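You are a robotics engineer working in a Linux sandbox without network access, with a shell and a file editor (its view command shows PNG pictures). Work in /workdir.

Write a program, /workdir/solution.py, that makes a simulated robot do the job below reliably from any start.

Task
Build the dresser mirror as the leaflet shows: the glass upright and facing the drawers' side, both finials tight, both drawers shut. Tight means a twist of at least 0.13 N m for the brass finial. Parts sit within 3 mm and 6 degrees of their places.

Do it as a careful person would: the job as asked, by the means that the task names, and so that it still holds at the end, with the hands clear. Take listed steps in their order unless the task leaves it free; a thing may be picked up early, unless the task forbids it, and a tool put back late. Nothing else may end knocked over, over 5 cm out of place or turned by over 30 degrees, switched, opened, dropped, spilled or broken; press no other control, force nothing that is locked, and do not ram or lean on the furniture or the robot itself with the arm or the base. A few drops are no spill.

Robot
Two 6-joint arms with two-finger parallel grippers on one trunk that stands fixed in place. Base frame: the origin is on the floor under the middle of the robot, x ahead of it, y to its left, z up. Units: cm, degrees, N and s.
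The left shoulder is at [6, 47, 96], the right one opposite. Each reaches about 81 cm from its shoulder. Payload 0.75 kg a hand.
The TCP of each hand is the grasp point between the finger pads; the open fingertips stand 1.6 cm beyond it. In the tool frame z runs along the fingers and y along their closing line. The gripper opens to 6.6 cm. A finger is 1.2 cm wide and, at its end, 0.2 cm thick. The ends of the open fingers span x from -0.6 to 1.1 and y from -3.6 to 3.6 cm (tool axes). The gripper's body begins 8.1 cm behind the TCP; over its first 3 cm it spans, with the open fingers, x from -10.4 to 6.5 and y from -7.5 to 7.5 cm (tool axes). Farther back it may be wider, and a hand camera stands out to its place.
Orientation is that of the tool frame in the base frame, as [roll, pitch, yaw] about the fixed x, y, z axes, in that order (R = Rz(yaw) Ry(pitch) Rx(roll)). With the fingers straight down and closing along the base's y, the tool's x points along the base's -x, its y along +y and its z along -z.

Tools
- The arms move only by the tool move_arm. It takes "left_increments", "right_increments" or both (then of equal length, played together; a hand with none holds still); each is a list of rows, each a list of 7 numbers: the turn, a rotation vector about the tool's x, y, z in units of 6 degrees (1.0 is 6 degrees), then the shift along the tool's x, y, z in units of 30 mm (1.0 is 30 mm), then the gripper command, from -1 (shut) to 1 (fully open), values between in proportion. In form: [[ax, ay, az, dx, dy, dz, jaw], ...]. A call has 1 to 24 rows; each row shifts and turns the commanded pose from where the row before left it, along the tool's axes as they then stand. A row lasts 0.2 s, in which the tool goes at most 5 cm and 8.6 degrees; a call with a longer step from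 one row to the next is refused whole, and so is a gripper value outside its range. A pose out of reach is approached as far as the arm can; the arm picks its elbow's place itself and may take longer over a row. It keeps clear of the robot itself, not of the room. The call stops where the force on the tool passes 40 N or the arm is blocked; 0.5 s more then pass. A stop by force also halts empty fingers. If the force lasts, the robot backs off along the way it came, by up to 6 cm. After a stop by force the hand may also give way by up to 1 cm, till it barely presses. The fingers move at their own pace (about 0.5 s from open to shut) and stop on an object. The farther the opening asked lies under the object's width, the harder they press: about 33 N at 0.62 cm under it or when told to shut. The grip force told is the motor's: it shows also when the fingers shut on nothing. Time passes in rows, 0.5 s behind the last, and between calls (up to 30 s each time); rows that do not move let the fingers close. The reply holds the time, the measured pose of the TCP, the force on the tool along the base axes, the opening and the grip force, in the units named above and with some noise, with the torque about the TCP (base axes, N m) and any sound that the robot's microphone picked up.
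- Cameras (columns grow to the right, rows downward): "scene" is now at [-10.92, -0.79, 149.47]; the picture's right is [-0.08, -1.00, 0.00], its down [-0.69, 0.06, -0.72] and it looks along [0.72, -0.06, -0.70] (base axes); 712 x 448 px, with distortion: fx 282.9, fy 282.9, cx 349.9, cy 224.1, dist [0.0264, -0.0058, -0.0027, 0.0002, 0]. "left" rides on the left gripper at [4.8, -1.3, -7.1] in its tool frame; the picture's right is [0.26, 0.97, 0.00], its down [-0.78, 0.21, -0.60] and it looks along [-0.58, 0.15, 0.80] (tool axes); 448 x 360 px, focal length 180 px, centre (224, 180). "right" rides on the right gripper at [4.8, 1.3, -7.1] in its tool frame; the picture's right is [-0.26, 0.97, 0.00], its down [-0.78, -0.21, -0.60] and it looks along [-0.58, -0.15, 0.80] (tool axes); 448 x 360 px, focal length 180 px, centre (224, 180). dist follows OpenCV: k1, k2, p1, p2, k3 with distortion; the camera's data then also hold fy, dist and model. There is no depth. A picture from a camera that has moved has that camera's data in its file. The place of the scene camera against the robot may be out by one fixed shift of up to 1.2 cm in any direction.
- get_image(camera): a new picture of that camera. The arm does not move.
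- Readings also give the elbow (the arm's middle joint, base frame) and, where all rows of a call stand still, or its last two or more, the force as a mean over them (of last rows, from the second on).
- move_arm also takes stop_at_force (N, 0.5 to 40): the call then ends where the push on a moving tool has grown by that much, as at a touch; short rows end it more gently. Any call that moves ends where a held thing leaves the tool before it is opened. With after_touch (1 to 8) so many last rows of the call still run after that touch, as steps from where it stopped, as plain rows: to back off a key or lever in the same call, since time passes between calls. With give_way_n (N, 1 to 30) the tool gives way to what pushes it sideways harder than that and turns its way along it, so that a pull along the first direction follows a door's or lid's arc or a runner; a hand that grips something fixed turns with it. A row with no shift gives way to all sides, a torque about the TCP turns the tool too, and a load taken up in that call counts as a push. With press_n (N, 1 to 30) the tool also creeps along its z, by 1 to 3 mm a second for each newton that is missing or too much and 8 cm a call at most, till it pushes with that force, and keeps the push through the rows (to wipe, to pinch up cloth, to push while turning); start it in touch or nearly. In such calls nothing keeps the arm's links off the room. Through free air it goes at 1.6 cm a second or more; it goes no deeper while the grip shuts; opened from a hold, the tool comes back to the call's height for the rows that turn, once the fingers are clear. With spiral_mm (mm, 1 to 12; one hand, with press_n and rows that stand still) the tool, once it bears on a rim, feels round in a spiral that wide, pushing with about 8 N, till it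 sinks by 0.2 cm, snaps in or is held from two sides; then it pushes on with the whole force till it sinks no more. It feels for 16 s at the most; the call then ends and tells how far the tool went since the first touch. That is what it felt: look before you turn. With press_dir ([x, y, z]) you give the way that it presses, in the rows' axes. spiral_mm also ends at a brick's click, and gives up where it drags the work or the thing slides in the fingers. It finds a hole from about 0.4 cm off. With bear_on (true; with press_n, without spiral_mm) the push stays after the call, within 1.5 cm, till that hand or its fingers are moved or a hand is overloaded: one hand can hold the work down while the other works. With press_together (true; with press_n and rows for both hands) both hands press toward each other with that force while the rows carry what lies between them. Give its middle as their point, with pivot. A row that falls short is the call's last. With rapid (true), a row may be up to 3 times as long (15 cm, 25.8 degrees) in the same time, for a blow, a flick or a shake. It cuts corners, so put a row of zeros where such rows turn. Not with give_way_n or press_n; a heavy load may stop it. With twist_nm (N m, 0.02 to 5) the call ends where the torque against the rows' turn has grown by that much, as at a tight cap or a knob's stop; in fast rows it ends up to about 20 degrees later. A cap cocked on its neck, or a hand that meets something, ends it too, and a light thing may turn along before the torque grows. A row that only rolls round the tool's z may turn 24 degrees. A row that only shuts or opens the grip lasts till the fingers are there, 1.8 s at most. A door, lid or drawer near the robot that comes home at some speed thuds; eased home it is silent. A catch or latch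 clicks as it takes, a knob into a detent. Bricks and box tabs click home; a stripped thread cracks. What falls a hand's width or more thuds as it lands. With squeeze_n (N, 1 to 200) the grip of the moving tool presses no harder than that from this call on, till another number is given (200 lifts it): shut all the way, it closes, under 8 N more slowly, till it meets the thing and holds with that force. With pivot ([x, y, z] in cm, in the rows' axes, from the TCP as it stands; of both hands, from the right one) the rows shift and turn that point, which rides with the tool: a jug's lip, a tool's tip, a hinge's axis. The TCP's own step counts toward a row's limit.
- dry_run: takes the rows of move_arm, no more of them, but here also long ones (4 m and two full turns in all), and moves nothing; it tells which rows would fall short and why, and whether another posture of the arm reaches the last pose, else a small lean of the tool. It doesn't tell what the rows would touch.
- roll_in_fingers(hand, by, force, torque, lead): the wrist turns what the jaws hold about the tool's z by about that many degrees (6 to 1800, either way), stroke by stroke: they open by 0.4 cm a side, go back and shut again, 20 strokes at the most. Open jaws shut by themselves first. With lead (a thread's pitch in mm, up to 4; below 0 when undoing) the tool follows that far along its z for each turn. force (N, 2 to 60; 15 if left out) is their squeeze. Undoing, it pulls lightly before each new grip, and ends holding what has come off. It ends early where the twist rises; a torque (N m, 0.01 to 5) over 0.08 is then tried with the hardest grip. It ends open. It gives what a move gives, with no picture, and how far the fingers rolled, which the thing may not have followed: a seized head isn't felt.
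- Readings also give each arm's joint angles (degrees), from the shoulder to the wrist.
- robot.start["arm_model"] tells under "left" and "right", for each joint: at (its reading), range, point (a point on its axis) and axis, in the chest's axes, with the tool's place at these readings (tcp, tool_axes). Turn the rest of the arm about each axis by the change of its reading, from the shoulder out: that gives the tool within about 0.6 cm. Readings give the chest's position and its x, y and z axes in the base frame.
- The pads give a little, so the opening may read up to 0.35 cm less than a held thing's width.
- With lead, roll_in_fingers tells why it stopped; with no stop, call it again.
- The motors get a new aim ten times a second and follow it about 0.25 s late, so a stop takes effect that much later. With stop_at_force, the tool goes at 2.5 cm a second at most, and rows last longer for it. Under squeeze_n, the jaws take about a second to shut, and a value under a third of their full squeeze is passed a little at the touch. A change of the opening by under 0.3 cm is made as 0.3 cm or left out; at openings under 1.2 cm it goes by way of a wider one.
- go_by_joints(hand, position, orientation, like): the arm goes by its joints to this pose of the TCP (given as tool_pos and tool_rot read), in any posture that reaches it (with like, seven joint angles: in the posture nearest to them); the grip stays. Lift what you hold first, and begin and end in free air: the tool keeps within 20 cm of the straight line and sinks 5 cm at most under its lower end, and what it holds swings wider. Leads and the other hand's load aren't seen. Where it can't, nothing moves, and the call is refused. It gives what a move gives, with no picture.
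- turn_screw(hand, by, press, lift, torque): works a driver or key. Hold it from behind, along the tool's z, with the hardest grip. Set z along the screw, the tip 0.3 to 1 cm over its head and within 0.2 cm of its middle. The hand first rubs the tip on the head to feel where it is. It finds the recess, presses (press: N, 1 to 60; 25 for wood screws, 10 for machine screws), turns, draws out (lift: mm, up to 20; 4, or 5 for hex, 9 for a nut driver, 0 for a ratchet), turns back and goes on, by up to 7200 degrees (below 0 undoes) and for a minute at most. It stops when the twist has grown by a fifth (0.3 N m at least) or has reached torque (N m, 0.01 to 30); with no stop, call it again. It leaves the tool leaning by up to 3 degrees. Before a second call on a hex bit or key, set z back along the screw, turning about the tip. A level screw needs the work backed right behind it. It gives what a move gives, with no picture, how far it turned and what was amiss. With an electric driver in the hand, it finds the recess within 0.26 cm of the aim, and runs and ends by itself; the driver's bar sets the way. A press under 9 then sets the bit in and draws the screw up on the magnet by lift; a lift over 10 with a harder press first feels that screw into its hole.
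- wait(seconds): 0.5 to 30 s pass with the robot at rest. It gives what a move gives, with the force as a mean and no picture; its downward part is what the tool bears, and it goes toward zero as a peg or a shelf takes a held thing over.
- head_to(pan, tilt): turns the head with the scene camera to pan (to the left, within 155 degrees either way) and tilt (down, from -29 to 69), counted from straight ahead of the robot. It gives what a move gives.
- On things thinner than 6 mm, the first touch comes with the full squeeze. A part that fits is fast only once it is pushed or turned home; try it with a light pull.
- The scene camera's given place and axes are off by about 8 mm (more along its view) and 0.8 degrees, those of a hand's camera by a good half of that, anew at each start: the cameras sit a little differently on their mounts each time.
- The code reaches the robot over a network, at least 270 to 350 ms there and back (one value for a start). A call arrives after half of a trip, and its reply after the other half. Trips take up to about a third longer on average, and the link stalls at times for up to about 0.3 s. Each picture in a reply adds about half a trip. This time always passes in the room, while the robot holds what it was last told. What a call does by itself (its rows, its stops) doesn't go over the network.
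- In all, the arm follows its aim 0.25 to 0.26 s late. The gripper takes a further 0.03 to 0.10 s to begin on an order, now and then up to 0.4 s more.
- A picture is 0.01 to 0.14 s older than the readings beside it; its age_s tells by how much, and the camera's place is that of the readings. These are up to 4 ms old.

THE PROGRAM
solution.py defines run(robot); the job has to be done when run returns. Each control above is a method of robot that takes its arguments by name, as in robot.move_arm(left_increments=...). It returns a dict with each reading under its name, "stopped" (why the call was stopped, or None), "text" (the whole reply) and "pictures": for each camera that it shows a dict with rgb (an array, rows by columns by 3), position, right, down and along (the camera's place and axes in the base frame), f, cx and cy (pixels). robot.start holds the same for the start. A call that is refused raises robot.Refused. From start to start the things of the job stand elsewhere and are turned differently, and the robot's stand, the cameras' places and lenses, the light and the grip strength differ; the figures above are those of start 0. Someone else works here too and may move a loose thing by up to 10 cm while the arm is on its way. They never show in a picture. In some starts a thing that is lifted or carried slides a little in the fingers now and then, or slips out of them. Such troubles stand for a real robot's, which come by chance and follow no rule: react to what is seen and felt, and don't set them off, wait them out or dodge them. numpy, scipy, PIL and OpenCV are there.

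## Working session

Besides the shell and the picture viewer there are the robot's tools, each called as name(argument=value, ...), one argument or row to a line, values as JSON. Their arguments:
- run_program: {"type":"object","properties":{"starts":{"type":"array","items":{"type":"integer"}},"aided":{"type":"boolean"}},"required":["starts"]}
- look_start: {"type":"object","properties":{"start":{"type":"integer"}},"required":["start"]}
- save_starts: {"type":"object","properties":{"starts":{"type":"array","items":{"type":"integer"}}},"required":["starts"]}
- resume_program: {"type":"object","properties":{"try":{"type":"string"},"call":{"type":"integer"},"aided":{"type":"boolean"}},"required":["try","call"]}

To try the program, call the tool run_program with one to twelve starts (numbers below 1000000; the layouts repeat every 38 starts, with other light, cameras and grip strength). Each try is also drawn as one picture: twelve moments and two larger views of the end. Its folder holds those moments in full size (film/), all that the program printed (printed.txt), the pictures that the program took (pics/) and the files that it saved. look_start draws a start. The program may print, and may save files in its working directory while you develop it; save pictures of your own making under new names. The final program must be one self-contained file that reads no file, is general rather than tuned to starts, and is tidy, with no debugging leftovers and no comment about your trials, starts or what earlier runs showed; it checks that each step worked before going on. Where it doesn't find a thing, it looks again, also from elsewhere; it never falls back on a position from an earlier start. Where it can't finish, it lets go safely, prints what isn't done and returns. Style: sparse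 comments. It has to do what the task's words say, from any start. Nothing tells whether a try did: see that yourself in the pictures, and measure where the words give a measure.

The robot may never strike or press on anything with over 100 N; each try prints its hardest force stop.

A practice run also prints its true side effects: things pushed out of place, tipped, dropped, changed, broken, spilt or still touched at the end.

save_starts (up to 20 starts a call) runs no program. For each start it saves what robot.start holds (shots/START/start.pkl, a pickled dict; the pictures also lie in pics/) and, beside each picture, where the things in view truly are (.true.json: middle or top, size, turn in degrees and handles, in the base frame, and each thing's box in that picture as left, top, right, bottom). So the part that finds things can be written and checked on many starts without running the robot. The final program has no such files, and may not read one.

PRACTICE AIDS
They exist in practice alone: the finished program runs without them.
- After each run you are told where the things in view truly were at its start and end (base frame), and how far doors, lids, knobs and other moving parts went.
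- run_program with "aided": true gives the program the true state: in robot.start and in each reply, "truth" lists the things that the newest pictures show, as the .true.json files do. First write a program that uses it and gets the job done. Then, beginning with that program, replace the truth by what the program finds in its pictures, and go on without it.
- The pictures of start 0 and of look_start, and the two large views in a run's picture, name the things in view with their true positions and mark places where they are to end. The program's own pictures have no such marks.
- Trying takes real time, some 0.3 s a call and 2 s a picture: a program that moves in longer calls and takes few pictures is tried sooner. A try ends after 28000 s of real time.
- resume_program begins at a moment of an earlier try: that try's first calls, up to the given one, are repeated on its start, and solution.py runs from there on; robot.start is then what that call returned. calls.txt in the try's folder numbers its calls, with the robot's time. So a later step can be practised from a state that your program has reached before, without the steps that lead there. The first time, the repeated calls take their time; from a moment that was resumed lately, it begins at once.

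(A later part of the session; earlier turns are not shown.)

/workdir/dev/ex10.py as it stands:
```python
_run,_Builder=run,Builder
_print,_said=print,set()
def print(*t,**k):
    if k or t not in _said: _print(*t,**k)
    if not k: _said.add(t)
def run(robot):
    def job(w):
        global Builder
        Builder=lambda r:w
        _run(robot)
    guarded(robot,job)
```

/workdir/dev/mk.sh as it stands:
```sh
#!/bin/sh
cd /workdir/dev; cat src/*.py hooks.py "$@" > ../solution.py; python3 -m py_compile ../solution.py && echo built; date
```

```bash
cd /workdir/dev; ./mk.sh ex10.py; cat hooks.py
```

```text
built
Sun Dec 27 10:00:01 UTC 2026
# ---- dev only
import pickle, time, traceback, os
np.set_printoptions(precision=2,suppress=True,linewidth=200)
LOG=open('log.txt','w'); DEV=dict(calls=0,pics=0,truth=None,t0=time.process_time())
def say(*a): print(f"[{DEV['calls']}]",*a,file=LOG,flush=True)
def deg6(d): return np.round(d/[1,1,1,DEG,DEG,DEG],2)
def truth_items(tr):
    out=[]; by=[t for t in tr if 'board' in t['name']]; byaw=by[0]['yaw']*DEG
    for t in tr:
        n=t['name'].split()[-1]; c=np.array(t['centre'],float); B=pose(rot(Z*t['yaw']*DEG),[c[0],c[1],74.9])
        if n in('plinth','rail','mirror','board'): out.append((n,B))
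        if n=='drawer' and t['tilt']==0: out.append((n,B@shift(0,-3.25,0)))
        if n=='upright': out.append((n,pose(frame(rot(Z*byaw)@-X,Z),c)@shift(z=-8.45)))
    return out
_call=World.call
def call(self,name,**a):
    r=_call(self,name,**a); DEV['calls']+=1; DEV['reply']=r
    if 'truth' in r and name=='get_image': DEV['truth']=r['truth']
    opts={k:v for k,v in a.items() if 'increments' not in k}
    if name!='get_image':
        t=' '.join(l for l in r['text'].split('\n') if not l.startswith(('left_','right_','chest','head pan','clock','hardest','stops so')) and 'joints allow' not in l)
        if t.strip() or name=='roll_in_fingers': say(name,opts if name=='roll_in_fingers' else '','|',t[:600],[k for k in r if not k.startswith(('left','right','chest'))] if name=='roll_in_fingers' else '')
    return r
World.call=call
def overlay(w,pic,tag=''):
    im=cv2.resize((255*(pic.rgb[...,::-1]/255.)**.7).astype(np.uint8),None,fx=2,fy=2,interpolation=cv2.INTER_CUBIC)
    frames,items=w.placed(); C=pic.camera.pose()
    for k,f in enumerate(frames):
        if isinstance(f,Part):
            o=Outline(pic,C,items,k)
            if len(o.points):
                for u,v in pic.project(C,apply(f.pose(),o.points))[::2]: im[max(int(2*v+.5),0):int(2*v+2.5),max(int(2*u+.5),0):int(2*u+2.5)]=(0,255,0)
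    cv2.putText(im,f"{DEV['calls']} {tag}",(5,20),0,.7,(0,255,255),2)
    cv2.imwrite(f"o{DEV['calls']:04d}.jpg",im,[1,85])
def versus_truth(w,parts):
    out=''
    if DEV['truth']:
        for p in parts:
            cs=[t for t in DEV['truth'] if t['name'].split()[-1]==p.kind]
            if cs and p.known:
                m=p.middle(); t=min(cs,key=lambda t:norm(m-t['centre'])); out+=f" {p.kind[:3]} err{np.round(m-t['centre'],1)} t{t['tilt']}"
    return out
_absorb=World.absorb
def absorb(self,pic):
    before=pickle.dumps(state_of(self)); r=_absorb(self,pic)
    if self.robot and hasattr(self.robot,'move_arm'):
        pickle.dump(dict(before=before,after=pickle.dumps(state_of(self)),png=cv2.imencode('.png',pic.rgb)[1],f=pic.f,centre=pic.centre,told=pic.told,camera=self.belief.nodes.index(pic.camera),truth=DEV['truth'],
            support={self.belief.nodes.index(k):tuple(v) for k,v in r.items()}),open(f"l{DEV['calls']:04d}.pkl",'wb'))
    else: return r
    who=[a.name for a in self.arms if a.camera is pic.camera] or ['head']
    say('look',who[0],' '.join(f"{p.kind[:3]}:{s.share:.2f}/{s.amount:.0f}" for p,s in r.items() if s.amount),versus_truth(self,[a.held for a in self.arms if a.held]+[self.plinth]))
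    overlay(self,pic,who[0]); return r
World.absorb=absorb
_find=find
def find(w,part,pictures,*a,**k):
    t=time.process_time(); r=_find(w,part,pictures,*a,**k)
    say('find',part.kind,r,[(round(t[0]),round(float(t[1]),2)) for t in w.trials[:3]],part.middle(),versus_truth(w,[part]),'%.1fs'%(time.process_time()-t)); return r
def checkpoint(w,name):
    pickle.dump(state_of(w),open(f"ck{DEV['calls']:04d}.pkl",'wb')); say('CHECKPOINT',name,DEV.get('reply',{}).get('clock'))
def state_of(w):
    return dict(P=w.belief.P,means=[n.mean for n in w.belief.nodes],parents=[w.belief.nodes.index(n.parent) if getattr(n,'parent',None) else None for n in w.belief.nodes],
      parts=[{k:v for k,v in vars(p).items() if k not in('belief','parent','mean','slot','shape','boxes','corners')} for p in [w.board]+w.parts],
      arms=[dict(aim=a.aim,lead=a.lead,trim=a.trim,jaw=a.jaw,adrift=a.adrift,opening=a.opening,read=a.joints.read,held=w.parts.index(a.held) if a.held else None,grasp=tuple(a.grasp) if a.grasp else None) for a in w.arms],
      head_told=w.head_told,leaflet=w.leaflet,white={w.belief.nodes.index(k):v for k,v in w.white.items()},calls=DEV['calls'])
def restore(cls,robot,state):
    class Dummy: start=None
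    keep=Arm.take_reading; Arm.take_reading=lambda s,r:None; w=cls(robot); Arm.take_reading=keep
    w.belief.P=state['P']
    for n,m,p in zip(w.belief.nodes,state['means'],state['parents']):
        n.mean=m
        if isinstance(n,Frame): n.parent=None if p is None else w.belief.nodes[p]
    for p,d in zip([w.board]+w.parts,state['parts']): vars(p).update({k:v for k,v in d.items() if k!='failures' or v.shape==p.failures.shape})
    for a,d in zip(w.arms,state['arms']):
        a.aim,a.lead,a.trim,a.jaw,a.opening,a.joints.read=d['aim'],d['lead'],d['trim'],d['jaw'],d['opening'],d['read']
        a.adrift=True; a.held=None if d['held'] is None else w.parts[d['held']]; a.grasp=Grasp(*d['grasp']) if d['grasp'] else None
    w.leaflet=state.get('leaflet'); w.head_told=state['head_told']; w.white={w.belief.nodes[k]:v for k,v in state['white'].items()}; DEV['calls']=state['calls']
    return w
_follow=Arm.follow
def follow(self,path,keep_lead=False):
    r=_follow(self,path,keep_lead); G=forward(self.side,np.asarray(path)[-1])
    say('  mv',self.name[0],len(path),'at',np.round(self.pose()[:3,3],1),'miss',deg6(gap(G,self.pose())),'F',DEV['reply'][self.name+'_contact_force'],'w',self.opening); return r
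Arm.follow=follow
_set_jaw=Arm.set_jaw
def set_jaw(self,o,**k):
    r=_set_jaw(self,o,**k); say('  jaw',self.name[0],round(float(o),2),'->',self.opening,DEV['reply'][self.name+'_finger_force'],self.pose()[:3,3]); return r
Arm.set_jaw=set_jaw
_anchor=Arm.anchor
def anchor(self):
    T=self.pose(); n=DEV['calls']; _anchor(self); d=deg6(gap(T,self.pose()))
    if n==DEV['calls']: say('  ANCHOR REFUSED')
    elif np.abs(d[:3]).max()>.15 or np.abs(d[3:]).max()>.5: say('  anchor moved',d)
Arm.anchor=anchor
def guarded(robot,job):
    w=restore(Builder,robot,STATE) if 'STATE' in globals() else Builder(robot)
    if 'STATE' in globals():
        for a in w.arms:
            for s,f in a.fingers.items(): f.mean=shift(y=s*a.opening/2)
    try: job(w)
    except Exception:
        say(traceback.format_exc()); print(traceback.format_exc()[-200:])
    checkpoint(w,'end'); say('cpu',time.process_time()-DEV['t0'])
```

```bash
cd /workdir/dev; cat src/p_build.py
```

```text
# ---------------------------------------------------------------- the job

STUD_TOP = UPRIGHT_LENGTH + STUD
SEATS = {
    "upright": [shift(s * MORTISE_X, MORTISE_Y, PLINTH_TOP) @ turn(Z, (s > 0) * math.pi) for s in (1, -1)],
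    "mirror": [shift(0, MORTISE_Y, PLINTH_TOP + GROOVE_END + 0.26 - PIN_Z)],
    "rail": [shift(0, MORTISE_Y, PLINTH_TOP + UPRIGHT_LENGTH)],
    "finial": [shift(s * MORTISE_X, MORTISE_Y, PLINTH_TOP + UPRIGHT_LENGTH + RAIL_BASE) for s in (1, -1)],
    "drawer": [shift(s * DRAWER_X, PLINTH_FRONT, DRAWER_Z) for s in (1, -1)],
}
# Offsets from the seat along the plinth's axes: where a part is first looked at, lined up, and let go.
APPROACHES = {"upright": [(0, 0, 5), (0, 0, 2.5), (0, 0, 0)],
              "mirror": [(0, -3.2, 8.9), (0, 0, 8.5), (0, 0, 0)],
              "rail": [(0, 0, 4.0), (0, 0, 2.85), (0, 0, 0)],
              "finial": [(0, 0, 2.8), (0, 0, 1.75), (0, 0, 0)],
              "drawer": [(0, -10.5, 1.5), (0, -9.35, 0.09), (0, -3.9, 0.08)]}
# The points of a part that have to meet their counterparts.
MATING = {"upright": [(0, 0, -TENON)], "mirror": [(s * 8.0, 0, PIN_Z) for s in BOTH], "finial": [(0, 0, 0)],
          "rail": [(s * MORTISE_X, 0, 0) for s in BOTH], "drawer": [(0, DRAWER_LENGTH, 1.5)]}


# entry: how far from its seat a part first meets the others; beyond: how far the hand aims past the seat
Fitting = collections.namedtuple("Fitting", "direction tolerance entry beyond seated")
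FITS = {"upright": Fitting(-Z, 0.13, TENON, 0.8, 0.25), "mirror": Fitting(-Z, 0.12, 7.78, 0.2, 0.6),
        "rail": Fitting(-Z, 0.09, STUD, 0.3, 0.35), "finial": Fitting(-Z, 0.07, STUD - RAIL_BASE, 0.0, 1.0),
        "drawer": Fitting(Y, 0.12, DRAWER_LENGTH, 0, 0.2)}
# Stops of a corner's way in: how far toward the opening's corner, how deep, and by how many degrees tilted.
DIPS = {"upright": [(-0.25, 0, 7), (0.3, 0.1, 7), (0.3, 0.55, 7), (0.15, 0.9, 0)],
        "drawer": [(-0.25, 0.25, 5), (0.3, 0.5, 5), (0.15, 0.9, 0)]}
# Distance and slope from which the other hand watches.
VIEWS = {"upright": (15, 30), "mirror": (19, 35), "rail": (19, 30), "finial": (13, 15), "drawer": (15, 45)}
WORK_ZONE = [(-11, 11, -5, 5, PLINTH_TOP + 0.5, 25), (-7.5, 7.5, -16, -5.2, 0.8, PLINTH_TOP)]
STROKE, TIGHT, FRAME_DOWN, FINIAL_DOWN = 320 * DEG, 0.17, 0.18, 0.45
ORDER, MOST_STEPS = ("upright", "mirror", "rail", "finial", "drawer"), 24


def ways_to(part, plinth, seats):
    return np.array([plinth @ shifts(APPROACHES[part.kind]) @ T for seat in seats for T in alike(part, seat)])


class Builder(Handler):
    def place_plinth(self):
        for _ in range(10):
            goal = work_spot(self)
            if awkwardness(self, plinth_state(self)) < awkwardness(self, goal) + 1.2 + 0.4 * self.plinth.attempts:
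                return
            way, hit, stretches = plan_slide(self, goal)
            say('slide', plinth_state(self), goal, [p.kind for p in hit], [(a.name, g, len(p)) for a, g, p in stretches])
            final = self.board.pose() @ ground_poses(goal)
            poses, halves = plinth_hull(self, way)
            keep_off = [(poses[:, 0], np.tile(halves + 1, (len(way), 1))), moved(final, boxes([-15, 15, -22, 13, 0, 5]))]
            hit += [p for p in movable(self) if p not in hit
                    and clearance(p.hull(), moved(final, boxes([-13.5, 13.5, -19, 12, 0, 5]))) < 0.5]
            for part in hit:
                self.bring(part, ways_to(part, final, SEATS[part.kind]), keep_off)
            if not hit:
                self.slide(*stretches[0])
        raise Trouble("the plinth does not come within reach")

    def in_the_way(self, kind):
        """The loose parts on the plinth and, where drawers have to pass, before it."""
        zone = moved(self.plinth.pose(), boxes(WORK_ZONE[:1 + (kind == "drawer")]))
        return [p for p in movable(self) if clearance(p.hull(), zone) < 0]

    def clear_way(self, part):
        for other in self.in_the_way(part.kind):
            if other is not part:
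                P = self.plinth.pose()
                self.bring(other, ways_to(other, P, SEATS[other.kind]), [moved(P, boxes(WORK_ZONE, 1))])

    def slide(self, arm, g, poses):
        """Drags the plinth by the wall of a mortise."""
        plinth = self.plinth
        self.take(arm, plinth, g)
        plinth.attempts += 1
        start = arm.pose()
        path = inverse(arm.side, shift(z=-0.1) @ poses @ inv(poses[0]) @ start)
        if np.isnan(path).any():
            raise Trouble("the plinth cannot be dragged that far")
        for piece in np.array_split(path, math.ceil(len(path) / 9)):
            arm.follow(arm.paced(np.vstack([arm.angles(), piece]), 1.0, 4.0))
            self.unsettle(plinth, 1)
            self.look(arm)
        # The plinth trails the hand, so the hand goes on by what is missing.
        missing = np.clip(gap(plinth.pose(), poses[-1]), -spread6((1, 1, 0), (0, 0, 5)), spread6((1, 1, 0), (0, 0, 5)))
        beyond = inverse(arm.side, nudged(plinth.pose(), missing) @ inv(plinth.pose()) @ forward(arm.side, path[-1]))
        if np.isfinite(beyond).all():
            arm.follow(arm.paced([path[-1], beyond], 0.5, 2))
        self.come_to_rest(plinth)
        self.let_go(arm, arm.grasp.opening, 3.0)
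        self.look(arm)
        self.look()

    def seat_of(self, part):
        """Where the part belongs, given how the uprights really stand."""
        P = self.plinth.pose()
        T = P @ part.seat
        if part.kind in ("upright", "drawer"):
            return T
        top = (0, 0, UPRIGHT_LENGTH if part.kind == "mirror" else STUD_TOP)
        planned, real = np.moveaxis([(apply(P @ u.seat, top), apply(u.pose(), top)) for u in self.of_kind("upright")], 1, 0)
        if part.kind == "finial":
            return shift(*(real - planned)[np.linalg.norm(planned - T[:3, 3], axis=1).argmin()] * (1, 1, 0)) @ T
        skewed = wrap(heading(real[1] - real[0]) - heading(planned[1] - planned[0]))
        return nudged(T, np.array([*(real - planned).mean(0)[:2], 0, 0, 0, skewed]))

    def misfit(self, part):
        """How far each mating point is from its place, along the plinth's axes."""
        points = MATING[part.kind]
        return (apply(part.pose(), points) - apply(self.seat_of(part), points)) @ self.plinth.pose()[:3, :3]

    def tool_at(self, arm, offset, tilt=np.zeros(3)):
        """The hand's pose for the held part at an offset from its seat, tilted about its first mating point."""
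        R, seat = self.plinth.pose()[:3, :3], self.seat_of(arm.held)
        pivot = shift(*apply(seat, MATING[arm.held.kind][0]))
        return pose(rot(R @ tilt), R @ offset + pivot[:3, 3]) @ inv(pivot) @ seat @ inv(arm.held.mean)

    def require_plinth(self):
        if self.plinth.doubted:
            raise Trouble("the plinth is not where it was")

    def look_twice(self, arm):
        self.look(arm)
        self.look(self.other(arm))
        self.require_plinth()

    def watch_joint(self, arm, gazes):
        """Brings the other hand's camera to bear on the held part's mating points, from a new direction."""
        part, helper = arm.held, self.other(arm)
        lined_up = shift(*self.plinth.pose()[:3, :3] @ APPROACHES[part.kind][1]) @ self.seat_of(part)
        points = apply(lined_up, MATING[part.kind])
        # The holding hand's own camera tells least across its closing line.
        blind = heading(arm.pose()[:3, 1]) + math.pi / 2
        self.watch(helper, [*points, *(points - Z)], *VIEWS[part.kind], [(blind, 4)] + [(g, 2) for g in gazes[-1:]])
        gazes.append(heading(points.mean(0) - helper.camera.pose()[:3, 3]))
        say('  gaze off blind', round(abs(wrap(2 * (gazes[-1] - blind))) / 2 / DEG))
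        self.look(helper)

    def present(self, part):
        """Brings a part to the start of its way in; returns the arm."""
        taken = [p.seat[0, 3] for p in self.of_kind(part.kind) if p.fitted and p is not part]
        seats = [T for T in SEATS[part.kind] if all(abs(T[0, 3] - x) > 1 for x in taken)]
        if part.kind == "upright" and part.attempts < 3:
            seats = seats[-1:]
        arm, k = self.bring(part, ways_to(part, self.plinth.pose(), seats))
        part.seat = [T for seat in seats for T in alike(part, seat)][k]
        if self.plinth.doubted:
            self.look()
            self.require_plinth()
        self.go_to_pose(arm, self.tool_at(arm, APPROACHES[part.kind][0]))
        if not self.sits_well(arm):
            raise Trouble(f"the {part.kind} has shifted in the fingers")
        return arm

    def line_up(self, arm, offset, tilt, tolerance):
        """Brings the held part to an offset from its seat, until both cameras agree that it is there."""
        part = arm.held
        direction = self.plinth.pose()[:3, :3] @ FITS[part.kind].direction
        for attempt in range(7):
            if not self.approach(arm, self.tool_at(arm, offset, tilt), direction, gain=2 / (attempt + 2.5)):
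                raise Trouble(f"something is in the way of the {part.kind}")
            if not attempt:
                self.look_twice(arm)
            say('  lined', np.round(self.misfit(part) - offset, 2).tolist())
            if np.linalg.norm((self.misfit(part) - offset) / tolerance, axis=1).max() < 0.8 + 0.1 * attempt:
                return

    def advance(self, arm, tools, cm, keep_lead=False):
        """Moves the held part where it may touch, and looks where it has got to."""
        for start, end in zip(tools, tools[1:]):
            arm.follow(arm.line(end, cm, 1.5, start), keep_lead and start is tools[0])
            say('  felt', np.round(self.misfit(arm.held), 2).tolist())
        self.unsettle(self.plinth, 0.2)
        self.unsettle(arm.held, 0.5)
        pictures = [self.look(self.other(arm)), self.look(arm)]
        say('  misfit', np.round(self.misfit(arm.held), 2).tolist())
        if sum((p.support[arm.held].share - 0.35) * p.support[arm.held].amount for p in pictures) < 0:
            find_in_hand(self, arm, pictures[1])
            raise Trouble(f"the {arm.held.kind} has shifted in the fingers")

    def corner_first(self, arm, attempt):
        """Offsets and tilts by which one corner of a tenon or drawer dips into its opening and slides to the corner."""
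        kind = arm.held.kind
        inward, lined_up = FITS[kind].direction, np.array(APPROACHES[kind][1])
        rim = -FITS[kind].entry * inward + lined_up * (inward == 0)
        outward = (arm.pose()[:3, 3] - SHOULDER * (1, arm.side, 1)) @ self.plinth.pose()[:3, :3]
        # A tenon jams on the rim when a steep hand pushes it away from the arm.
        sense = -1 if kind == "upright" and arm.pose()[2, 2] < -0.55 else 1
        corners = np.array(list(itertools.product(BOTH, BOTH))) @ np.eye(3)[inward == 0]
        stops = [(DIPS[kind][0][0], (lined_up - rim) @ inward, DIPS[kind][0][2])] + DIPS[kind]
        ways = [[(rim + along * corner + depth * inward, np.cross(corner, inward) * degrees * DEG)
                 for along, depth, degrees in stops] for corner in corners[np.argsort(-sense * corners @ outward)]]
        ways = [way for way in ways if all(self.has_room(arm, self.tool_at(arm, *stop)) for stop in way)]
        return ways[attempt // 2 % len(ways)] if ways else None

    def enter(self, arm):
        """Starts the held part into its place; returns the offset that it has reached."""
        part, fit, gazes = arm.held, FITS[arm.held.kind], []
        lined_up, direction = np.array(APPROACHES[part.kind][1]), fit.direction
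        for attempt, wander in enumerate([(0, 0), (0, 0), (0, 0), (0, 1), (0, -1), (1, 0), (-1, 0)]):
            if attempt:
                arm.follow(arm.line(self.tool_at(arm, lined_up - direction)))
            for fitted in self.parts:
                if fitted.fitted:
                    self.unsettle(fitted, 0.3)
            if attempt < 3 or attempt == 5:
                self.watch_joint(arm, gazes)
            if part.kind == "mirror" and not attempt:
                self.approach(arm, self.tool_at(arm, (0, -2.4, 8.7)), -Z)
                self.look_twice(arm)
            start = lined_up + 1.2 * fit.tolerance * (wander @ np.eye(3)[direction == 0])
            straight = [(start, np.zeros(3)), (start + direction * (0.7 - start @ direction - fit.entry), np.zeros(3))]
            way = part.kind in DIPS and self.corner_first(arm, attempt) or straight
            self.line_up(arm, *way[0], np.where(direction == 0, fit.tolerance, 0.3))
            checkpoint(self, 'lined')
            self.advance(arm, [self.tool_at(arm, *stop) for stop in way], 0.25, keep_lead=True)
            if (-self.misfit(part) @ direction).max() < fit.entry - 0.3:
                return self.misfit(part).mean(0)
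        raise Trouble(f"the {part.kind} does not go into its place")

    def draw_out(self, arm):
        """Takes the held part straight back if it is some way into its place."""
        fit, offset = FITS[arm.held.kind], self.misfit(arm.held).mean(0)
        out = -offset @ fit.direction
        if norm(np.cross(offset, fit.direction)) < 1.5 and out < fit.entry + 1.5:
            back = self.plinth.pose()[:3, :3] @ fit.direction * (out - fit.entry - 1.5)
            arm.follow(arm.line(shift(*back) @ arm.pose(), 0.5))

    def jostled(self, scale=0.3):
        """Allows for a touch of the plinth and of what is fitted to it."""
        self.unsettle(self.plinth, scale)
        for part in self.parts:
            if part.fitted:
                self.unsettle(part, 1)

    def release(self, arm):
        """Lets go of a part that sits in its place, and looks how it stays."""
        part = arm.held
        part.attach(self.plinth)
        part.fitted = True
        self.jostled()
        self.let_go(arm, arm.grasp.opening)
        self.look_twice(arm)
        say('  released', deg6(gap(part.seat, part.mean)))

    def sink(self, arm):
        """Lowers a part that has entered. Uprights lean when pushed, so the hand's drift is taken out on the way."""
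        part, fit = arm.held, FITS[arm.held.kind]
        start, aim, stages = self.misfit(part).mean(0), np.zeros(3), [4.0, 1.4] * (part is self.mirror)
        for extra in (0, 0.5, 1):
            for height in stages + [-fit.beyond - extra]:
                self.advance(arm, [self.tool_at(arm, start), self.tool_at(arm, aim + height * Z)], 0.4)
                off = self.misfit(part)
                start, aim = aim + off[:, 2].mean() * Z, np.clip(aim - 0.7 * off.mean(0), -0.45, 0.45) * (1, 1, 0)
            stages = stages[-1:]
            centred = part is not self.mirror or abs(off[0, 0]) < 0.25 + 0.2 * extra and np.ptp(off[:, 2]) < 0.5 + extra
            if centred and off[:, 2].max() < fit.seated + 0.2 * extra:
                return
        raise Trouble(f"the {part.kind} does not go all the way down")

    def wedged(self, part):
        """Whether a pin of the mirror has slipped off the end of its groove."""
        return part is self.mirror and np.ptp(self.misfit(part)[:, 2]) > 0.5

    def lower_into_place(self, part):
        """Upright, mirror, rail and finial: lines the part up, presses it down and lets go."""
        arm = self.present(part)
        self.enter(arm)
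        self.sink(arm)
        self.release(arm)
        for _ in range(3):
            if not self.wedged(part):
                return
            grasps = GRASPS[part.kind]
            arm, g = self.handiest(part, grasps.pick, grasps.opening, grasps.cost, lowered(part.pose()[None])[0])
            self.take(arm, part, g)
            self.watch_joint(arm, [])
            self.sink(arm)
            self.release(arm)

    def wound_up(self, arm, part):
        """The grasp on a finial from above and on the wrist's axis, rolled back for a full stroke."""
        grasp, foot = nth(GRASPS["finial"], 0), pose(None, part.pose()[:3, 3])
        toward, pick = unit(np.cross(Z, SHOULDER * (1, arm.side, 1) - foot[:3, 3])), grasp.pick @ shift(PAD_X)
        leaning = np.array([foot @ turn(toward, lean * DEG) for lean in range(8)])
        q = inverse(arm.side, shift(z=2.2) @ leaning @ pick)
        k = (strain(q * (1, 1, 1, 1, 1, 0)) + 0.4 * np.arange(8)).argmin()
        if np.isnan(q[k]).any():
            raise Trouble("the finial is out of reach from above")
        return grasp._replace(pick=inv(part.pose()) @ leaning[k] @ turn(Z, STROKE / 2 - arm.side * q[k, 5]) @ pick)

    def stroke(self, arm, part, trying):
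        """One turn of the wrist with a finial, or a short slow one to try it; returns whether it withstood the twist."""
        grasp = nth(GRASPS["finial"], 0)
        rolled, firm = arm.screw(*((45 * DEG, 4 * DEG) if trying else (STROKE, 15 * DEG)), TIGHT)
        gripped = abs(arm.opening - grasp.width) < 0.3
        if firm and gripped:
            arm.bear_down(0.9)
            say('  bore', arm.pose()[:3, 3], DEV['reply'][arm.name+'_contact_force'])
        arm.wind_back(-rolled, grasp.opening)
        part.mean = part.mean @ shift(z=-PITCH * gripped * rolled / (2 * math.pi))
        return firm and gripped

    def tighten(self, part):
        """Screws a finial down, stroke by stroke, until it twice withstands the twist, and looks that it sits."""
        arm, grasp, firm, doubts = self.nearest_arm(part.middle()), nth(GRASPS["finial"], 0), 0, 0
        self.reach_for(arm, part, self.wound_up(arm, part), STAND_OFF, 2.2)
        for _ in range(14):
            firm = firm + 1 if self.stroke(arm, part, firm > 0) else 0
            self.jostled(1)
            self.look(arm)
            doubts = doubts + 1 if part.doubted else 0
            say('  finial', np.round(self.misfit(part), 2))
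            if firm >= 2 or doubts >= 2:
                break
            for _ in range(3):
                goal = part.pose() @ self.wound_up(arm, part).pick
                self.approach(arm, goal, -Z, gain=0.6)
                if norm(gap(arm.pose(), goal)[:3] / (0.15, 0.15, 0.3)) < 1:
                    break
        self.let_go(arm, grasp.opening, 3.0)
        self.look_over(arm)
        for push in (1.5, 2.2):
            if self.misfit(self.rail)[:, 2].max() > FRAME_DOWN:
                self.look_over(self.press_frame(push))
        if firm < 2 or part.doubted or self.misfit(part)[0, 2] > FINIAL_DOWN:
            raise Trouble("the finial does not screw down")

    def look_over(self, arm):
        """Looks at the whole piece, allowing that the hand may have pulled the frame up by a finial."""
        fitted = [p for p in self.parts if p.fitted]
        self.withdraw(self.other(arm))
        self.watch(arm, [p.middle() for p in fitted + [self.plinth]], 28, 25)
        self.jostled()
        for part in fitted:
            if part.kind != "drawer":
                part.loosen(spread6((0, 0, 0.2), (0, 0.5 * (part is self.rail), 0)))
        self.look(arm)
        say('  over', ' '.join(p.kind[:3] + str(np.round(self.misfit(p)[:, 2], 2)) for p in fitted))

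    def press_frame(self, cm):
        """Pinches the crest and pushes the frame down into its mortises; returns the arm."""
        grasps = GRASPS["rail"]
        arm, g = self.handiest(self.rail, grasps.pick, grasps.opening, grasps.cost + 1 + grasps.tool[:, 2, 2],
                               lowered(self.rail.pose()[None])[0])
        self.reach_for(arm, self.rail, nth(grasps, g), STAND_OFF, 2.2)
        arm.set_jaw(0)
        start = arm.pose()
        arm.follow(np.vstack([arm.line(shift(z=-cm) @ start, 0.3), arm.line(shift(z=-0.5) @ start)]))
        self.let_go(arm, grasps.opening[g])
        return arm

    def handiest(self, part, tools, openings, extra, way):
        """The arm and the number of the tool pose on a fitted part that suit a way best."""
        fixed = self.obstacles(but=[part])
        costs = np.array([grasp_costs(arm, tools, openings, way[None], fixed)[0] for arm in self.arms]) + extra
        if not np.isfinite(costs).any():
            raise Trouble(f"no hand can push on the {part.kind}")
        a, g = np.unravel_index(costs.argmin(), costs.shape)
        say('push', part.kind, a, g, costs.min())
        return self.arms[a], g

    def put_in(self, part):
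        """Slides a drawer in as far as the fingers let it go."""
        arm = self.present(part)
        reached = self.enter(arm)
        self.advance(arm, [self.tool_at(arm, reached), self.tool_at(arm, APPROACHES["drawer"][2])], 0.6)
        if self.misfit(part)[0, 1] < -4.9:
            raise Trouble("the drawer sticks")
        self.release(arm)

    def push_home(self, part):
        """Pushes a drawer until the gap behind its front is seen to be closed."""
        way = self.plinth.pose() @ shifts(np.outer((self.misfit(part)[0, 1] - 2.5, 0), Y)) @ part.seat
        arm, g = self.handiest(part, PUSHES, np.full(len(PUSHES), PUSH_OPENING), 0.2 * np.arange(len(PUSHES)), way)

        def tool(y):
            return self.plinth.pose() @ shift(y=y) @ part.seat @ PUSHES[g]

        self.withdraw(self.other(arm))
        arm.jaw = PUSH_OPENING
        self.go_to_pose(arm, way[0] @ PUSHES[g])
        self.confirm(arm, part)
        for beyond in (0.5, 0.8, 1.2):
            start = tool(self.misfit(part)[0, 1] - 0.8)
            self.approach(arm, start, self.plinth.pose()[:3, 1])
            arm.follow(arm.line(tool(beyond), 0.3, start=start), keep_lead=True)
            reached = min(gap(tool(0), arm.pose())[:3] @ self.plinth.pose()[:3, 1], 0)
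            say('  pushed', deg6(gap(tool(0), arm.pose())))
            arm.follow(arm.line(tool(reached - 3)))
            part.reset(self.plinth, shift(y=reached - 0.1) @ part.seat, spread6((0.1, 0.3, 0.06), 0.7))
            self.unsettle(self.plinth, 1)
            self.look(arm)
            say('  shut', deg6(gap(part.seat, part.mean)))
            if self.misfit(part)[0, 1] > -0.15 and not part.doubted:
                return
        raise Trouble("the drawer does not shut")

    def inspect(self, part):
        """Looks at a fitted part from up to three sides, until a picture bears it out."""
        arm, gazes = self.nearest_arm(part.middle()), []
        self.withdraw(self.other(arm))
        for _ in range(3):
            self.unsettle(part, 1)
            self.watch(arm, part.landmarks(), 20, 35, gazes)
            gazes.append((heading(part.middle() - arm.camera.pose()[:3, 3]), 3))
            support = self.look(arm).support[part]
            say('  inspect', part.kind, support)
            part.doubted = support.amount < 15 or support.share < 0.58
            if not part.doubted:
                return

    def empty(self, arm):
        part = arm.held
        if part is self.plinth or part and not arm.holds():
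            self.come_to_rest(part, 3 * FLAT)
            part.doubted = True
            self.let_go(arm, arm.grasp.opening, 3.0)
        elif part:
            try:
                if part.seat is not None:
                    self.draw_out(arm)
                self.put_away(arm)
            except Trouble:
                if arm.holds():
                    self.set_down(arm)
                self.empty(arm)

    def regain(self, afresh):
        """After trouble: empties the hands and finds what is in doubt."""
        for arm in self.arms:
            self.empty(arm)
        if afresh:
            self.start_afresh()
        if not self.board.known:
            self.find_board()
        for part in self.parts:
            if part.doubted and part.fitted:
                self.inspect(part)
            if part.doubted:
                part.known = part.fitted = part.done = False
        self.survey()

    def start_afresh(self):
        """Drops what is known of the arms' errors and the loose parts, since a wrong belief may be in the way."""
        for arm in self.arms:
            arm.joints.loosen(0.5)
        self.head.loosen(spread6(0.5, 0.5))
        self.board.known = False
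        for part in self.parts:
            part.failures = np.minimum(part.failures, 2)
            if not part.fitted and (part is not self.plinth or not any(p.fitted for p in self.parts)):
                part.known = False

    def check(self):
        """Looks the finished piece over from both sides, and takes back what is not right."""
        for arm in self.arms:
            self.look_over(arm)
        for part in self.parts[1:]:
            off = gap(part.seat, part.mean)
            say('  final', part.kind, deg6(off), part.doubted)
            flawed = {"drawer": off[1] < -0.25, "finial": off[2] > FINIAL_DOWN, "mirror": abs(off[3]) > 5 * DEG}
            part.done = not (part.doubted or flawed.get(part.kind))

    def step(self):
        """Does the next thing on the leaflet."""
        left = [p for p in self.parts[1:] if not p.done]
        part = min(left, key=lambda p: (ORDER.index(p.kind), not p.fitted, p not in self.in_the_way(p.kind),
                                        p.attempts, p.middle()[0]))
        part.attempts += 1
        for needed in (self.plinth, part):
            if not needed.known:
                raise Trouble(f"the {needed.kind} is not in sight")
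        if not any(p.fitted for p in self.parts):
            self.place_plinth()
        self.clear_way(part)
        if part.kind == "drawer":
            if not part.fitted:
                self.put_in(part)
            self.push_home(part)
        else:
            if not part.fitted:
                self.lower_into_place(part)
            if part.kind == "finial":
                self.tighten(part)
        part.done = True
        if len(left) == 1:
            self.check()

    def unfinished(self):
        return [p.kind for p in self.parts[1:] if not p.done]


def run(robot):
    builder, in_a_row = Builder(robot), 0
    for _ in range(MOST_STEPS):
        try:
            builder.regain(afresh=in_a_row % 3 == 2)
            checkpoint(builder, 'step')
            builder.step()
            in_a_row = 0
        except Exception as setback:
            in_a_row += 1
            say('TROUBLE', setback if isinstance(setback, Trouble) else traceback.format_exc())
            print(f"Trying again: {setback}.")
        if not builder.unfinished():
            break
    for action, arm in itertools.product((builder.empty, builder.withdraw), builder.arms):
            action(arm)
    print("Not done: " + ", ".join(builder.unfinished()) if builder.unfinished() else "The dresser mirror is built.")
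```

run_program(
  starts=[57,58,60,61,62,65,66,67,68,70,71,72],
  aided=true,
)

```text
start 57: the program ran to its end; ended at 1250 s after 511 calls; force stops 0; side effects: none; picture: runs/036_start57/film.png
truly, at the start (base frame, cm): mirror plinth middle [46.6, 4.5, 77.8], turned -170.0 degrees; mirror upright middle [32.4, 27.9, 76.8], turned -62.0 degrees; trinket drawer middle [49.6, 21.3, 76.7], turned 47.0 degrees; mirror upright middle [38.4, 27.8, 76.8], turned -62.0 degrees; trinket drawer middle [33.4, -15.5, 76.7], turned -79.0 degrees; framed mirror middle [53.7, -21.9, 82.0], turned -91.0 degrees; crest rail middle [46.1, -19.7, 76.7], turned -73.0 degrees; brass finial middle [29.0, -5.1, 76.1], turned -13.0 degrees; brass finial middle [27.6, -23.4, 76.1], turned 123.0 degrees; mirror project board middle [42.6, 3.3, 75.2], turned -91.0 degrees
truly, at the end (base frame, cm): mirror plinth middle [38.7, -0.1, 77.8], turned -92.0 degrees; mirror upright middle [40.2, 8.7, 89.1], turned -94.0 degrees; trinket drawer middle [36.6, -3.6, 78.1], turned -92.0 degrees; mirror upright middle [39.6, -9.0, 89.1], turned 86.0 degrees; trinket drawer middle [36.8, 3.5, 78.1], turned -92.0 degrees; framed mirror middle [39.9, -0.1, 89.4], turned -92.0 degrees; crest rail middle [39.8, -0.1, 99.0], turned 88.0 degrees; brass finial middle [40.2, 8.7, 100.2], turned -179.0 degrees; brass finial middle [39.6, -9.0, 100.2], turned -128.0 degrees
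The dresser mirror is built.

start 58: the program ran to its end; ended at 1294 s after 544 calls; force stops 0; side effects: none; picture: runs/036_start58/film.png
truly, at the start (base frame, cm): mirror plinth middle [56.5, 16.5, 77.8], turned -88.0 degrees; mirror upright middle [40.2, 40.4, 76.8], turned -52.0 degrees; trinket drawer middle [63.5, 38.2, 76.7], turned 161.0 degrees; mirror upright middle [46.2, 40.6, 76.8], turned -52.0 degrees; trinket drawer middle [38.0, 14.8, 76.7], turned 168.0 degrees; framed mirror middle [63.8, -8.3, 82.0], turned -88.0 degrees; crest rail middle [54.8, -8.6, 76.7], turned -88.0 degrees; brass finial middle [41.2, -16.7, 76.1], turned -56.0 degrees; brass finial middle [38.4, -9.6, 76.1], turned -175.0 degrees; mirror project board middle [51.5, 16.3, 75.2], turned -88.0 degrees
truly, at the end (base frame, cm): mirror plinth middle [40.2, 2.3, 77.8], turned -88.0 degrees; mirror upright middle [41.1, 11.1, 89.1], turned -91.0 degrees; trinket drawer middle [38.3, -1.3, 78.1], turned -88.0 degrees; mirror upright middle [41.6, -6.4, 89.1], turned 91.0 degrees; trinket drawer middle [38.1, 5.7, 78.1], turned -88.0 degrees; framed mirror middle [41.4, 2.3, 89.4], turned -88.0 degrees; crest rail middle [41.3, 2.4, 99.0], turned -88.0 degrees; brass finial middle [41.6, -6.4, 100.2], turned -99.0 degrees; brass finial middle [41.1, 11.1, 100.2], turned -173.0 degrees
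Trying again: the left arm was stopped in row 6 (left hand): the held thing left the tool.
Trying again: the right arm lacks reach or room.
The dresser mirror is built.

start 60: the program ran to its end; ended at 1275 s after 529 calls; force stops 0; side effects: none; picture: runs/036_start60/film.png
truly, at the start (base frame, cm): mirror plinth middle [45.1, 3.0, 77.8], turned -179.0 degrees; mirror upright middle [31.5, 24.4, 76.8], turned -54.0 degrees; trinket drawer middle [54.2, 25.3, 76.7], turned -92.0 degrees; mirror upright middle [37.5, 24.4, 76.8], turned -54.0 degrees; trinket drawer middle [32.0, -13.0, 76.7], turned 61.0 degrees; framed mirror middle [53.5, -25.0, 82.0], turned -90.0 degrees; crest rail middle [44.9, -33.7, 76.7], turned 123.0 degrees; brass finial middle [27.5, -3.6, 76.1], turned 118.0 degrees; brass finial middle [42.2, -16.3, 76.1], turned -46.0 degrees; mirror project board middle [42.0, 0.0, 75.2], turned -90.0 degrees
truly, at the end (base frame, cm): mirror plinth middle [40.2, 0.8, 77.8], turned -94.0 degrees; mirror upright middle [40.8, -8.1, 89.1], turned 84.0 degrees; trinket drawer middle [38.5, 4.3, 78.1], turned -94.0 degrees; mirror upright middle [42.0, 9.5, 89.1], turned -96.0 degrees; trinket drawer middle [38.0, -2.7, 78.1], turned -94.0 degrees; framed mirror middle [41.4, 0.7, 89.4], turned -93.0 degrees; crest rail middle [41.3, 0.6, 99.0], turned -93.0 degrees; brass finial middle [40.8, -8.1, 100.2], turned -126.0 degrees; brass finial middle [42.0, 9.5, 100.2], turned 52.0 degrees
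Trying again: the drawer is not where it was.
The dresser mirror is built.

start 61: the program ran to its end; ended at 1500 s after 608 calls; force stops 0; side effects: none; picture: runs/036_start61/film.png
truly, at the start (base frame, cm): mirror plinth middle [47.0, 5.0, 77.8], turned -90.0 degrees; mirror upright middle [31.5, 29.4, 76.8], turned -49.0 degrees; trinket drawer middle [53.2, 31.1, 76.7], turned 53.0 degrees; mirror upright middle [37.5, 29.4, 76.8], turned -49.0 degrees; trinket drawer middle [32.8, -13.5, 76.7], turned -90.0 degrees; framed mirror middle [53.5, -20.0, 82.0], turned -90.0 degrees; crest rail middle [44.5, -20.0, 76.7], turned -90.0 degrees; brass finial middle [27.2, -6.4, 76.1], turned 57.0 degrees; brass finial middle [36.0, -20.1, 76.1], turned 162.0 degrees; mirror project board middle [42.0, 5.0, 75.2], turned -90.0 degrees
truly, at the end (base frame, cm): mirror plinth middle [38.9, 0.8, 77.8], turned -87.0 degrees; mirror upright middle [40.5, -8.0, 89.1], turned 91.0 degrees; trinket drawer middle [36.8, 4.2, 78.1], turned -87.0 degrees; mirror upright middle [39.6, 9.6, 89.1], turned -90.0 degrees; trinket drawer middle [37.1, -2.9, 78.1], turned -87.0 degrees; framed mirror middle [40.1, 0.9, 89.4], turned -87.0 degrees; crest rail middle [40.0, 0.8, 99.0], turned 93.0 degrees; brass finial middle [39.6, 9.6, 100.2], turned 162.0 degrees; brass finial middle [40.5, -8.0, 100.2], turned -126.0 degrees
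Trying again: the fingers missed the plinth.
The dresser mirror is built.

start 62: the program ran to its end; ended at 1241 s after 492 calls; force stops 0; side effects: none; picture: runs/036_start62/film.png
truly, at the start (base frame, cm): mirror plinth middle [49.5, 0.5, 77.8], turned -90.0 degrees; mirror upright middle [34.2, 25.1, 76.8], turned -45.0 degrees; trinket drawer middle [56.0, 26.6, 76.7], turned -116.0 degrees; mirror upright middle [40.2, 25.0, 76.8], turned -45.0 degrees; trinket drawer middle [39.3, -11.1, 76.7], turned 178.0 degrees; framed mirror middle [55.8, -24.5, 82.0], turned -90.0 degrees; crest rail middle [46.8, -24.5, 76.7], turned -90.0 degrees; brass finial middle [31.8, -7.9, 76.1], turned -102.0 degrees; brass finial middle [40.9, -24.1, 76.1], turned 34.0 degrees; mirror project board middle [44.5, 0.6, 75.2], turned -90.0 degrees
truly, at the end (base frame, cm): mirror plinth middle [38.8, 0.4, 77.8], turned -89.0 degrees; mirror upright middle [39.8, 9.2, 89.1], turned -91.0 degrees; trinket drawer middle [36.8, 3.8, 78.1], turned -89.0 degrees; mirror upright middle [40.2, -8.4, 89.1], turned 90.0 degrees; trinket drawer middle [37.0, -3.2, 78.1], turned -89.0 degrees; framed mirror middle [40.0, 0.3, 89.4], turned -88.0 degrees; crest rail middle [40.0, 0.4, 99.0], turned -88.0 degrees; brass finial middle [39.8, 9.2, 100.2], turned -174.0 degrees; brass finial middle [40.2, -8.4, 100.2], turned -125.0 degrees
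The dresser mirror is built.

start 65: the program ran to its end; ended at 1255 s after 507 calls; force stops 0; side effects: none; picture: runs/036_start65/film.png
truly, at the start (base frame, cm): mirror plinth middle [52.7, -3.1, 77.8], turned -90.0 degrees; mirror upright middle [37.1, 21.3, 76.8], turned -58.0 degrees; trinket drawer middle [55.8, 20.3, 76.7], turned 75.0 degrees; mirror upright middle [43.1, 21.3, 76.8], turned -58.0 degrees; trinket drawer middle [35.7, -4.1, 76.7], turned 155.0 degrees; framed mirror middle [59.3, -28.1, 82.0], turned -90.0 degrees; crest rail middle [46.9, -27.4, 76.7], turned -29.0 degrees; brass finial middle [32.2, -15.0, 76.1], turned -41.0 degrees; brass finial middle [32.8, -26.9, 76.1], turned -13.0 degrees; mirror project board middle [47.7, -3.1, 75.2], turned -90.0 degrees
truly, at the end (base frame, cm): mirror plinth middle [38.6, -1.6, 77.8], turned -89.0 degrees; mirror upright middle [39.6, 7.2, 89.1], turned -91.0 degrees; trinket drawer middle [36.7, -5.1, 78.1], turned -89.0 degrees; mirror upright middle [40.0, -10.4, 89.1], turned 90.0 degrees; trinket drawer middle [36.6, 1.8, 78.1], turned -89.0 degrees; framed mirror middle [39.8, -1.6, 89.4], turned -88.0 degrees; crest rail middle [39.7, -1.7, 99.0], turned 91.0 degrees; brass finial middle [39.6, 7.2, 100.2], turned -125.0 degrees; brass finial middle [40.0, -10.4, 100.2], turned -102.0 degrees
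The dresser mirror is built.

start 66: the program ran to its end; ended at 1698 s after 781 calls; force stops 0; side effects: none; picture: runs/036_start66/film.png
truly, at the start (base frame, cm): mirror plinth middle [52.0, 10.0, 77.8], turned -90.0 degrees; mirror upright middle [36.5, 34.4, 76.8], turned -45.0 degrees; trinket drawer middle [59.2, 28.1, 76.7], turned -3.0 degrees; mirror upright middle [42.5, 34.4, 76.8], turned -45.0 degrees; trinket drawer middle [31.0, -10.5, 76.7], turned 177.0 degrees; framed mirror middle [58.5, -15.0, 82.0], turned -90.0 degrees; crest rail middle [49.5, -15.0, 76.7], turned -90.0 degrees; brass finial middle [38.3, -3.9, 76.1], turned 57.0 degrees; brass finial middle [44.2, -5.2, 76.1], turned 127.0 degrees; mirror project board middle [47.0, 10.0, 75.2], turned -90.0 degrees
truly, at the end (base frame, cm): mirror plinth middle [38.0, 0.8, 77.8], turned -88.0 degrees; mirror upright middle [38.9, 9.6, 89.1], turned -91.0 degrees; trinket drawer middle [36.1, -2.7, 78.1], turned -88.0 degrees; mirror upright middle [39.4, -7.9, 89.1], turned 90.0 degrees; trinket drawer middle [35.9, 4.3, 78.1], turned -88.0 degrees; framed mirror middle [39.2, 0.8, 89.4], turned -88.0 degrees; crest rail middle [39.1, 0.8, 99.0], turned 92.0 degrees; brass finial middle [39.4, -7.9, 100.2], turned -110.0 degrees; brass finial middle [38.9, 9.6, 100.2], turned 56.0 degrees
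Trying again: the project board is not in sight.
The dresser mirror is built.

start 67: the program ran to its end; ended at 1268 s after 513 calls; force stops 0; side effects: none; picture: runs/036_start67/film.png
truly, at the start (base frame, cm): mirror plinth middle [52.6, 9.0, 77.8], turned -169.0 degrees; mirror upright middle [36.5, 29.4, 76.8], turned -46.0 degrees; trinket drawer middle [53.3, 31.2, 76.7], turned -150.0 degrees; mirror upright middle [42.5, 29.4, 76.8], turned -46.0 degrees; trinket drawer middle [31.2, -18.0, 76.7], turned 15.0 degrees; framed mirror middle [58.5, -20.0, 82.0], turned -90.0 degrees; crest rail middle [50.0, -28.6, 76.7], turned 86.0 degrees; brass finial middle [34.3, 2.4, 76.1], turned 27.0 degrees; brass finial middle [37.6, -6.2, 76.1], turned 86.0 degrees; mirror project board middle [47.0, 5.0, 75.2], turned -90.0 degrees
truly, at the end (base frame, cm): mirror plinth middle [39.6, 0.7, 77.8], turned -91.0 degrees; mirror upright middle [40.9, 9.5, 89.1], turned -93.0 degrees; trinket drawer middle [37.6, -2.8, 78.1], turned -91.0 degrees; mirror upright middle [40.7, -8.1, 89.1], turned 88.0 degrees; trinket drawer middle [37.7, 4.3, 78.1], turned -91.0 degrees; framed mirror middle [40.8, 0.6, 89.4], turned -90.0 degrees; crest rail middle [40.7, 0.8, 99.0], turned -91.0 degrees; brass finial middle [40.9, 9.5, 100.2], turned -43.0 degrees; brass finial middle [40.7, -8.1, 100.2], turned -154.0 degrees
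Trying again: the finial is not where it was.
The dresser mirror is built.

start 68: the program ran to its end; ended at 1317 s after 524 calls; force stops 0; side effects: none; picture: runs/036_start68/film.png
truly, at the start (base frame, cm): mirror plinth middle [44.8, 13.9, 77.8], turned -177.0 degrees; mirror upright middle [32.5, 35.3, 76.8], turned -65.0 degrees; trinket drawer middle [49.6, 32.0, 76.7], turned -130.0 degrees; mirror upright middle [38.5, 35.2, 76.8], turned -65.0 degrees; trinket drawer middle [32.7, 0.3, 76.7], turned -80.0 degrees; framed mirror middle [54.0, -14.4, 82.0], turned -91.0 degrees; crest rail middle [47.7, -23.0, 76.7], turned -89.0 degrees; brass finial middle [30.2, -17.9, 76.1], turned -79.0 degrees; brass finial middle [40.8, -7.8, 76.1], turned 173.0 degrees; mirror project board middle [42.8, 10.7, 75.2], turned -91.0 degrees
truly, at the end (base frame, cm): mirror plinth middle [38.1, 0.3, 77.8], turned -90.0 degrees; mirror upright middle [39.2, 9.1, 89.1], turned -92.0 degrees; trinket drawer middle [36.2, -3.3, 78.1], turned -90.0 degrees; mirror upright middle [39.4, -8.6, 89.1], turned 90.0 degrees; trinket drawer middle [36.1, 3.7, 78.1], turned -90.0 degrees; framed mirror middle [39.3, 0.2, 89.4], turned -89.0 degrees; crest rail middle [39.2, 0.2, 99.0], turned -89.0 degrees; brass finial middle [39.4, -8.6, 100.2], turned -104.0 degrees; brass finial middle [39.2, 9.1, 100.2], turned 157.0 degrees
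The dresser mirror is built.

start 70: the program ran to its end; ended at 1290 s after 505 calls; force stops 0; side effects: none; picture: runs/036_start70/film.png
truly, at the start (base frame, cm): mirror plinth middle [56.7, 6.1, 77.8], turned -89.0 degrees; mirror upright middle [40.8, 30.3, 76.8], turned -54.0 degrees; trinket drawer middle [63.4, 28.4, 76.7], turned -150.0 degrees; mirror upright middle [46.8, 30.4, 76.8], turned -54.0 degrees; trinket drawer middle [37.5, 7.8, 76.7], turned 8.0 degrees; framed mirror middle [63.6, -18.8, 82.0], turned -89.0 degrees; crest rail middle [43.3, -12.9, 76.7], turned 30.0 degrees; brass finial middle [40.2, -22.4, 76.1], turned -15.0 degrees; brass finial middle [45.6, -22.1, 76.1], turned 166.0 degrees; mirror project board middle [51.7, 6.0, 75.2], turned -89.0 degrees
truly, at the end (base frame, cm): mirror plinth middle [40.4, 0.7, 77.8], turned -89.0 degrees; mirror upright middle [41.5, 9.5, 89.1], turned -92.0 degrees; trinket drawer middle [38.5, -2.9, 78.1], turned -89.0 degrees; mirror upright middle [41.7, -8.1, 89.1], turned 89.0 degrees; trinket drawer middle [38.4, 4.2, 78.1], turned -89.0 degrees; framed mirror middle [41.6, 0.7, 89.4], turned -89.0 degrees; crest rail middle [41.6, 0.7, 99.0], turned 91.0 degrees; brass finial middle [41.7, -8.1, 100.2], turned -103.0 degrees; brass finial middle [41.5, 9.5, 100.2], turned 160.0 degrees
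The dresser mirror is built.

start 71: the program ran to its end; ended at 1341 s after 546 calls; force stops 0; side effects: none; picture: runs/036_start71/film.png
truly, at the start (base frame, cm): mirror plinth middle [51.1, 11.2, 77.8], turned -89.0 degrees; mirror upright middle [35.2, 35.5, 76.8], turned -43.0 degrees; trinket drawer middle [58.0, 30.5, 76.7], turned -133.0 degrees; mirror upright middle [41.2, 35.5, 76.8], turned -43.0 degrees; trinket drawer middle [33.9, 7.3, 76.7], turned -8.0 degrees; framed mirror middle [57.9, -13.7, 82.0], turned -89.0 degrees; crest rail middle [48.9, -13.8, 76.7], turned -89.0 degrees; brass finial middle [41.2, -17.8, 76.1], turned 124.0 degrees; brass finial middle [41.8, 1.7, 76.1], turned -30.0 degrees; mirror project board middle [46.1, 11.2, 75.2], turned -89.0 degrees
truly, at the end (base frame, cm): mirror plinth middle [38.9, 0.0, 77.8], turned -89.0 degrees; mirror upright middle [39.9, 8.8, 89.1], turned -91.0 degrees; trinket drawer middle [36.9, 3.5, 78.1], turned -89.0 degrees; mirror upright middle [40.2, -8.8, 89.1], turned 89.0 degrees; trinket drawer middle [37.0, -3.5, 78.1], turned -89.0 degrees; framed mirror middle [40.1, 0.0, 89.4], turned -89.0 degrees; crest rail middle [40.1, 0.0, 99.0], turned -88.0 degrees; brass finial middle [40.2, -8.8, 100.2], turned -122.0 degrees; brass finial middle [39.9, 8.8, 100.2], turned 73.0 degrees
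The dresser mirror is built.

start 72: the program ran to its end; ended at 2070 s after 747 calls; force stops 0; side effects: none; picture: runs/036_start72/film.png
truly, at the start (base frame, cm): mirror plinth middle [52.0, 15.0, 77.8], turned -90.0 degrees; mirror upright middle [36.5, 39.4, 76.8], turned -57.0 degrees; trinket drawer middle [66.4, 20.1, 76.3], turned 119.0 degrees; mirror upright middle [42.5, 39.4, 76.8], turned -57.0 degrees; trinket drawer middle [31.1, 15.3, 76.7], turned 166.0 degrees; framed mirror middle [58.5, -10.0, 82.0], turned -90.0 degrees; crest rail middle [49.5, -10.0, 76.7], turned -90.0 degrees; brass finial middle [34.3, 6.3, 76.1], turned -8.0 degrees; brass finial middle [31.3, -14.8, 76.1], turned 42.0 degrees; mirror project board middle [47.0, 15.0, 75.2], turned -90.0 degrees
truly, at the end (base frame, cm): mirror plinth middle [37.9, 1.2, 77.8], turned -89.0 degrees; mirror upright middle [39.0, 10.1, 89.1], turned -92.0 degrees; trinket drawer middle [35.9, 4.8, 78.1], turned -89.0 degrees; mirror upright middle [39.3, -7.6, 89.1], turned 89.0 degrees; trinket drawer middle [36.0, -2.3, 78.1], turned -89.0 degrees; framed mirror middle [39.1, 1.2, 89.4], turned -89.0 degrees; crest rail middle [39.1, 1.3, 99.0], turned 92.0 degrees; brass finial middle [39.0, 10.1, 100.2], turned -88.0 degrees; brass finial middle [39.3, -7.6, 100.2], turned -58.0 degrees
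Trying again: the upright has shifted in the fingers.
Trying again: the upright is not in sight.
Trying again: the upright is not where it was.
Trying again: the right arm was stopped in row 4 (right hand): the held thing left the tool.
Trying again: the right arm was stopped in row 6 (right hand): the held thing left the tool.
The dresser mirror is built.
```

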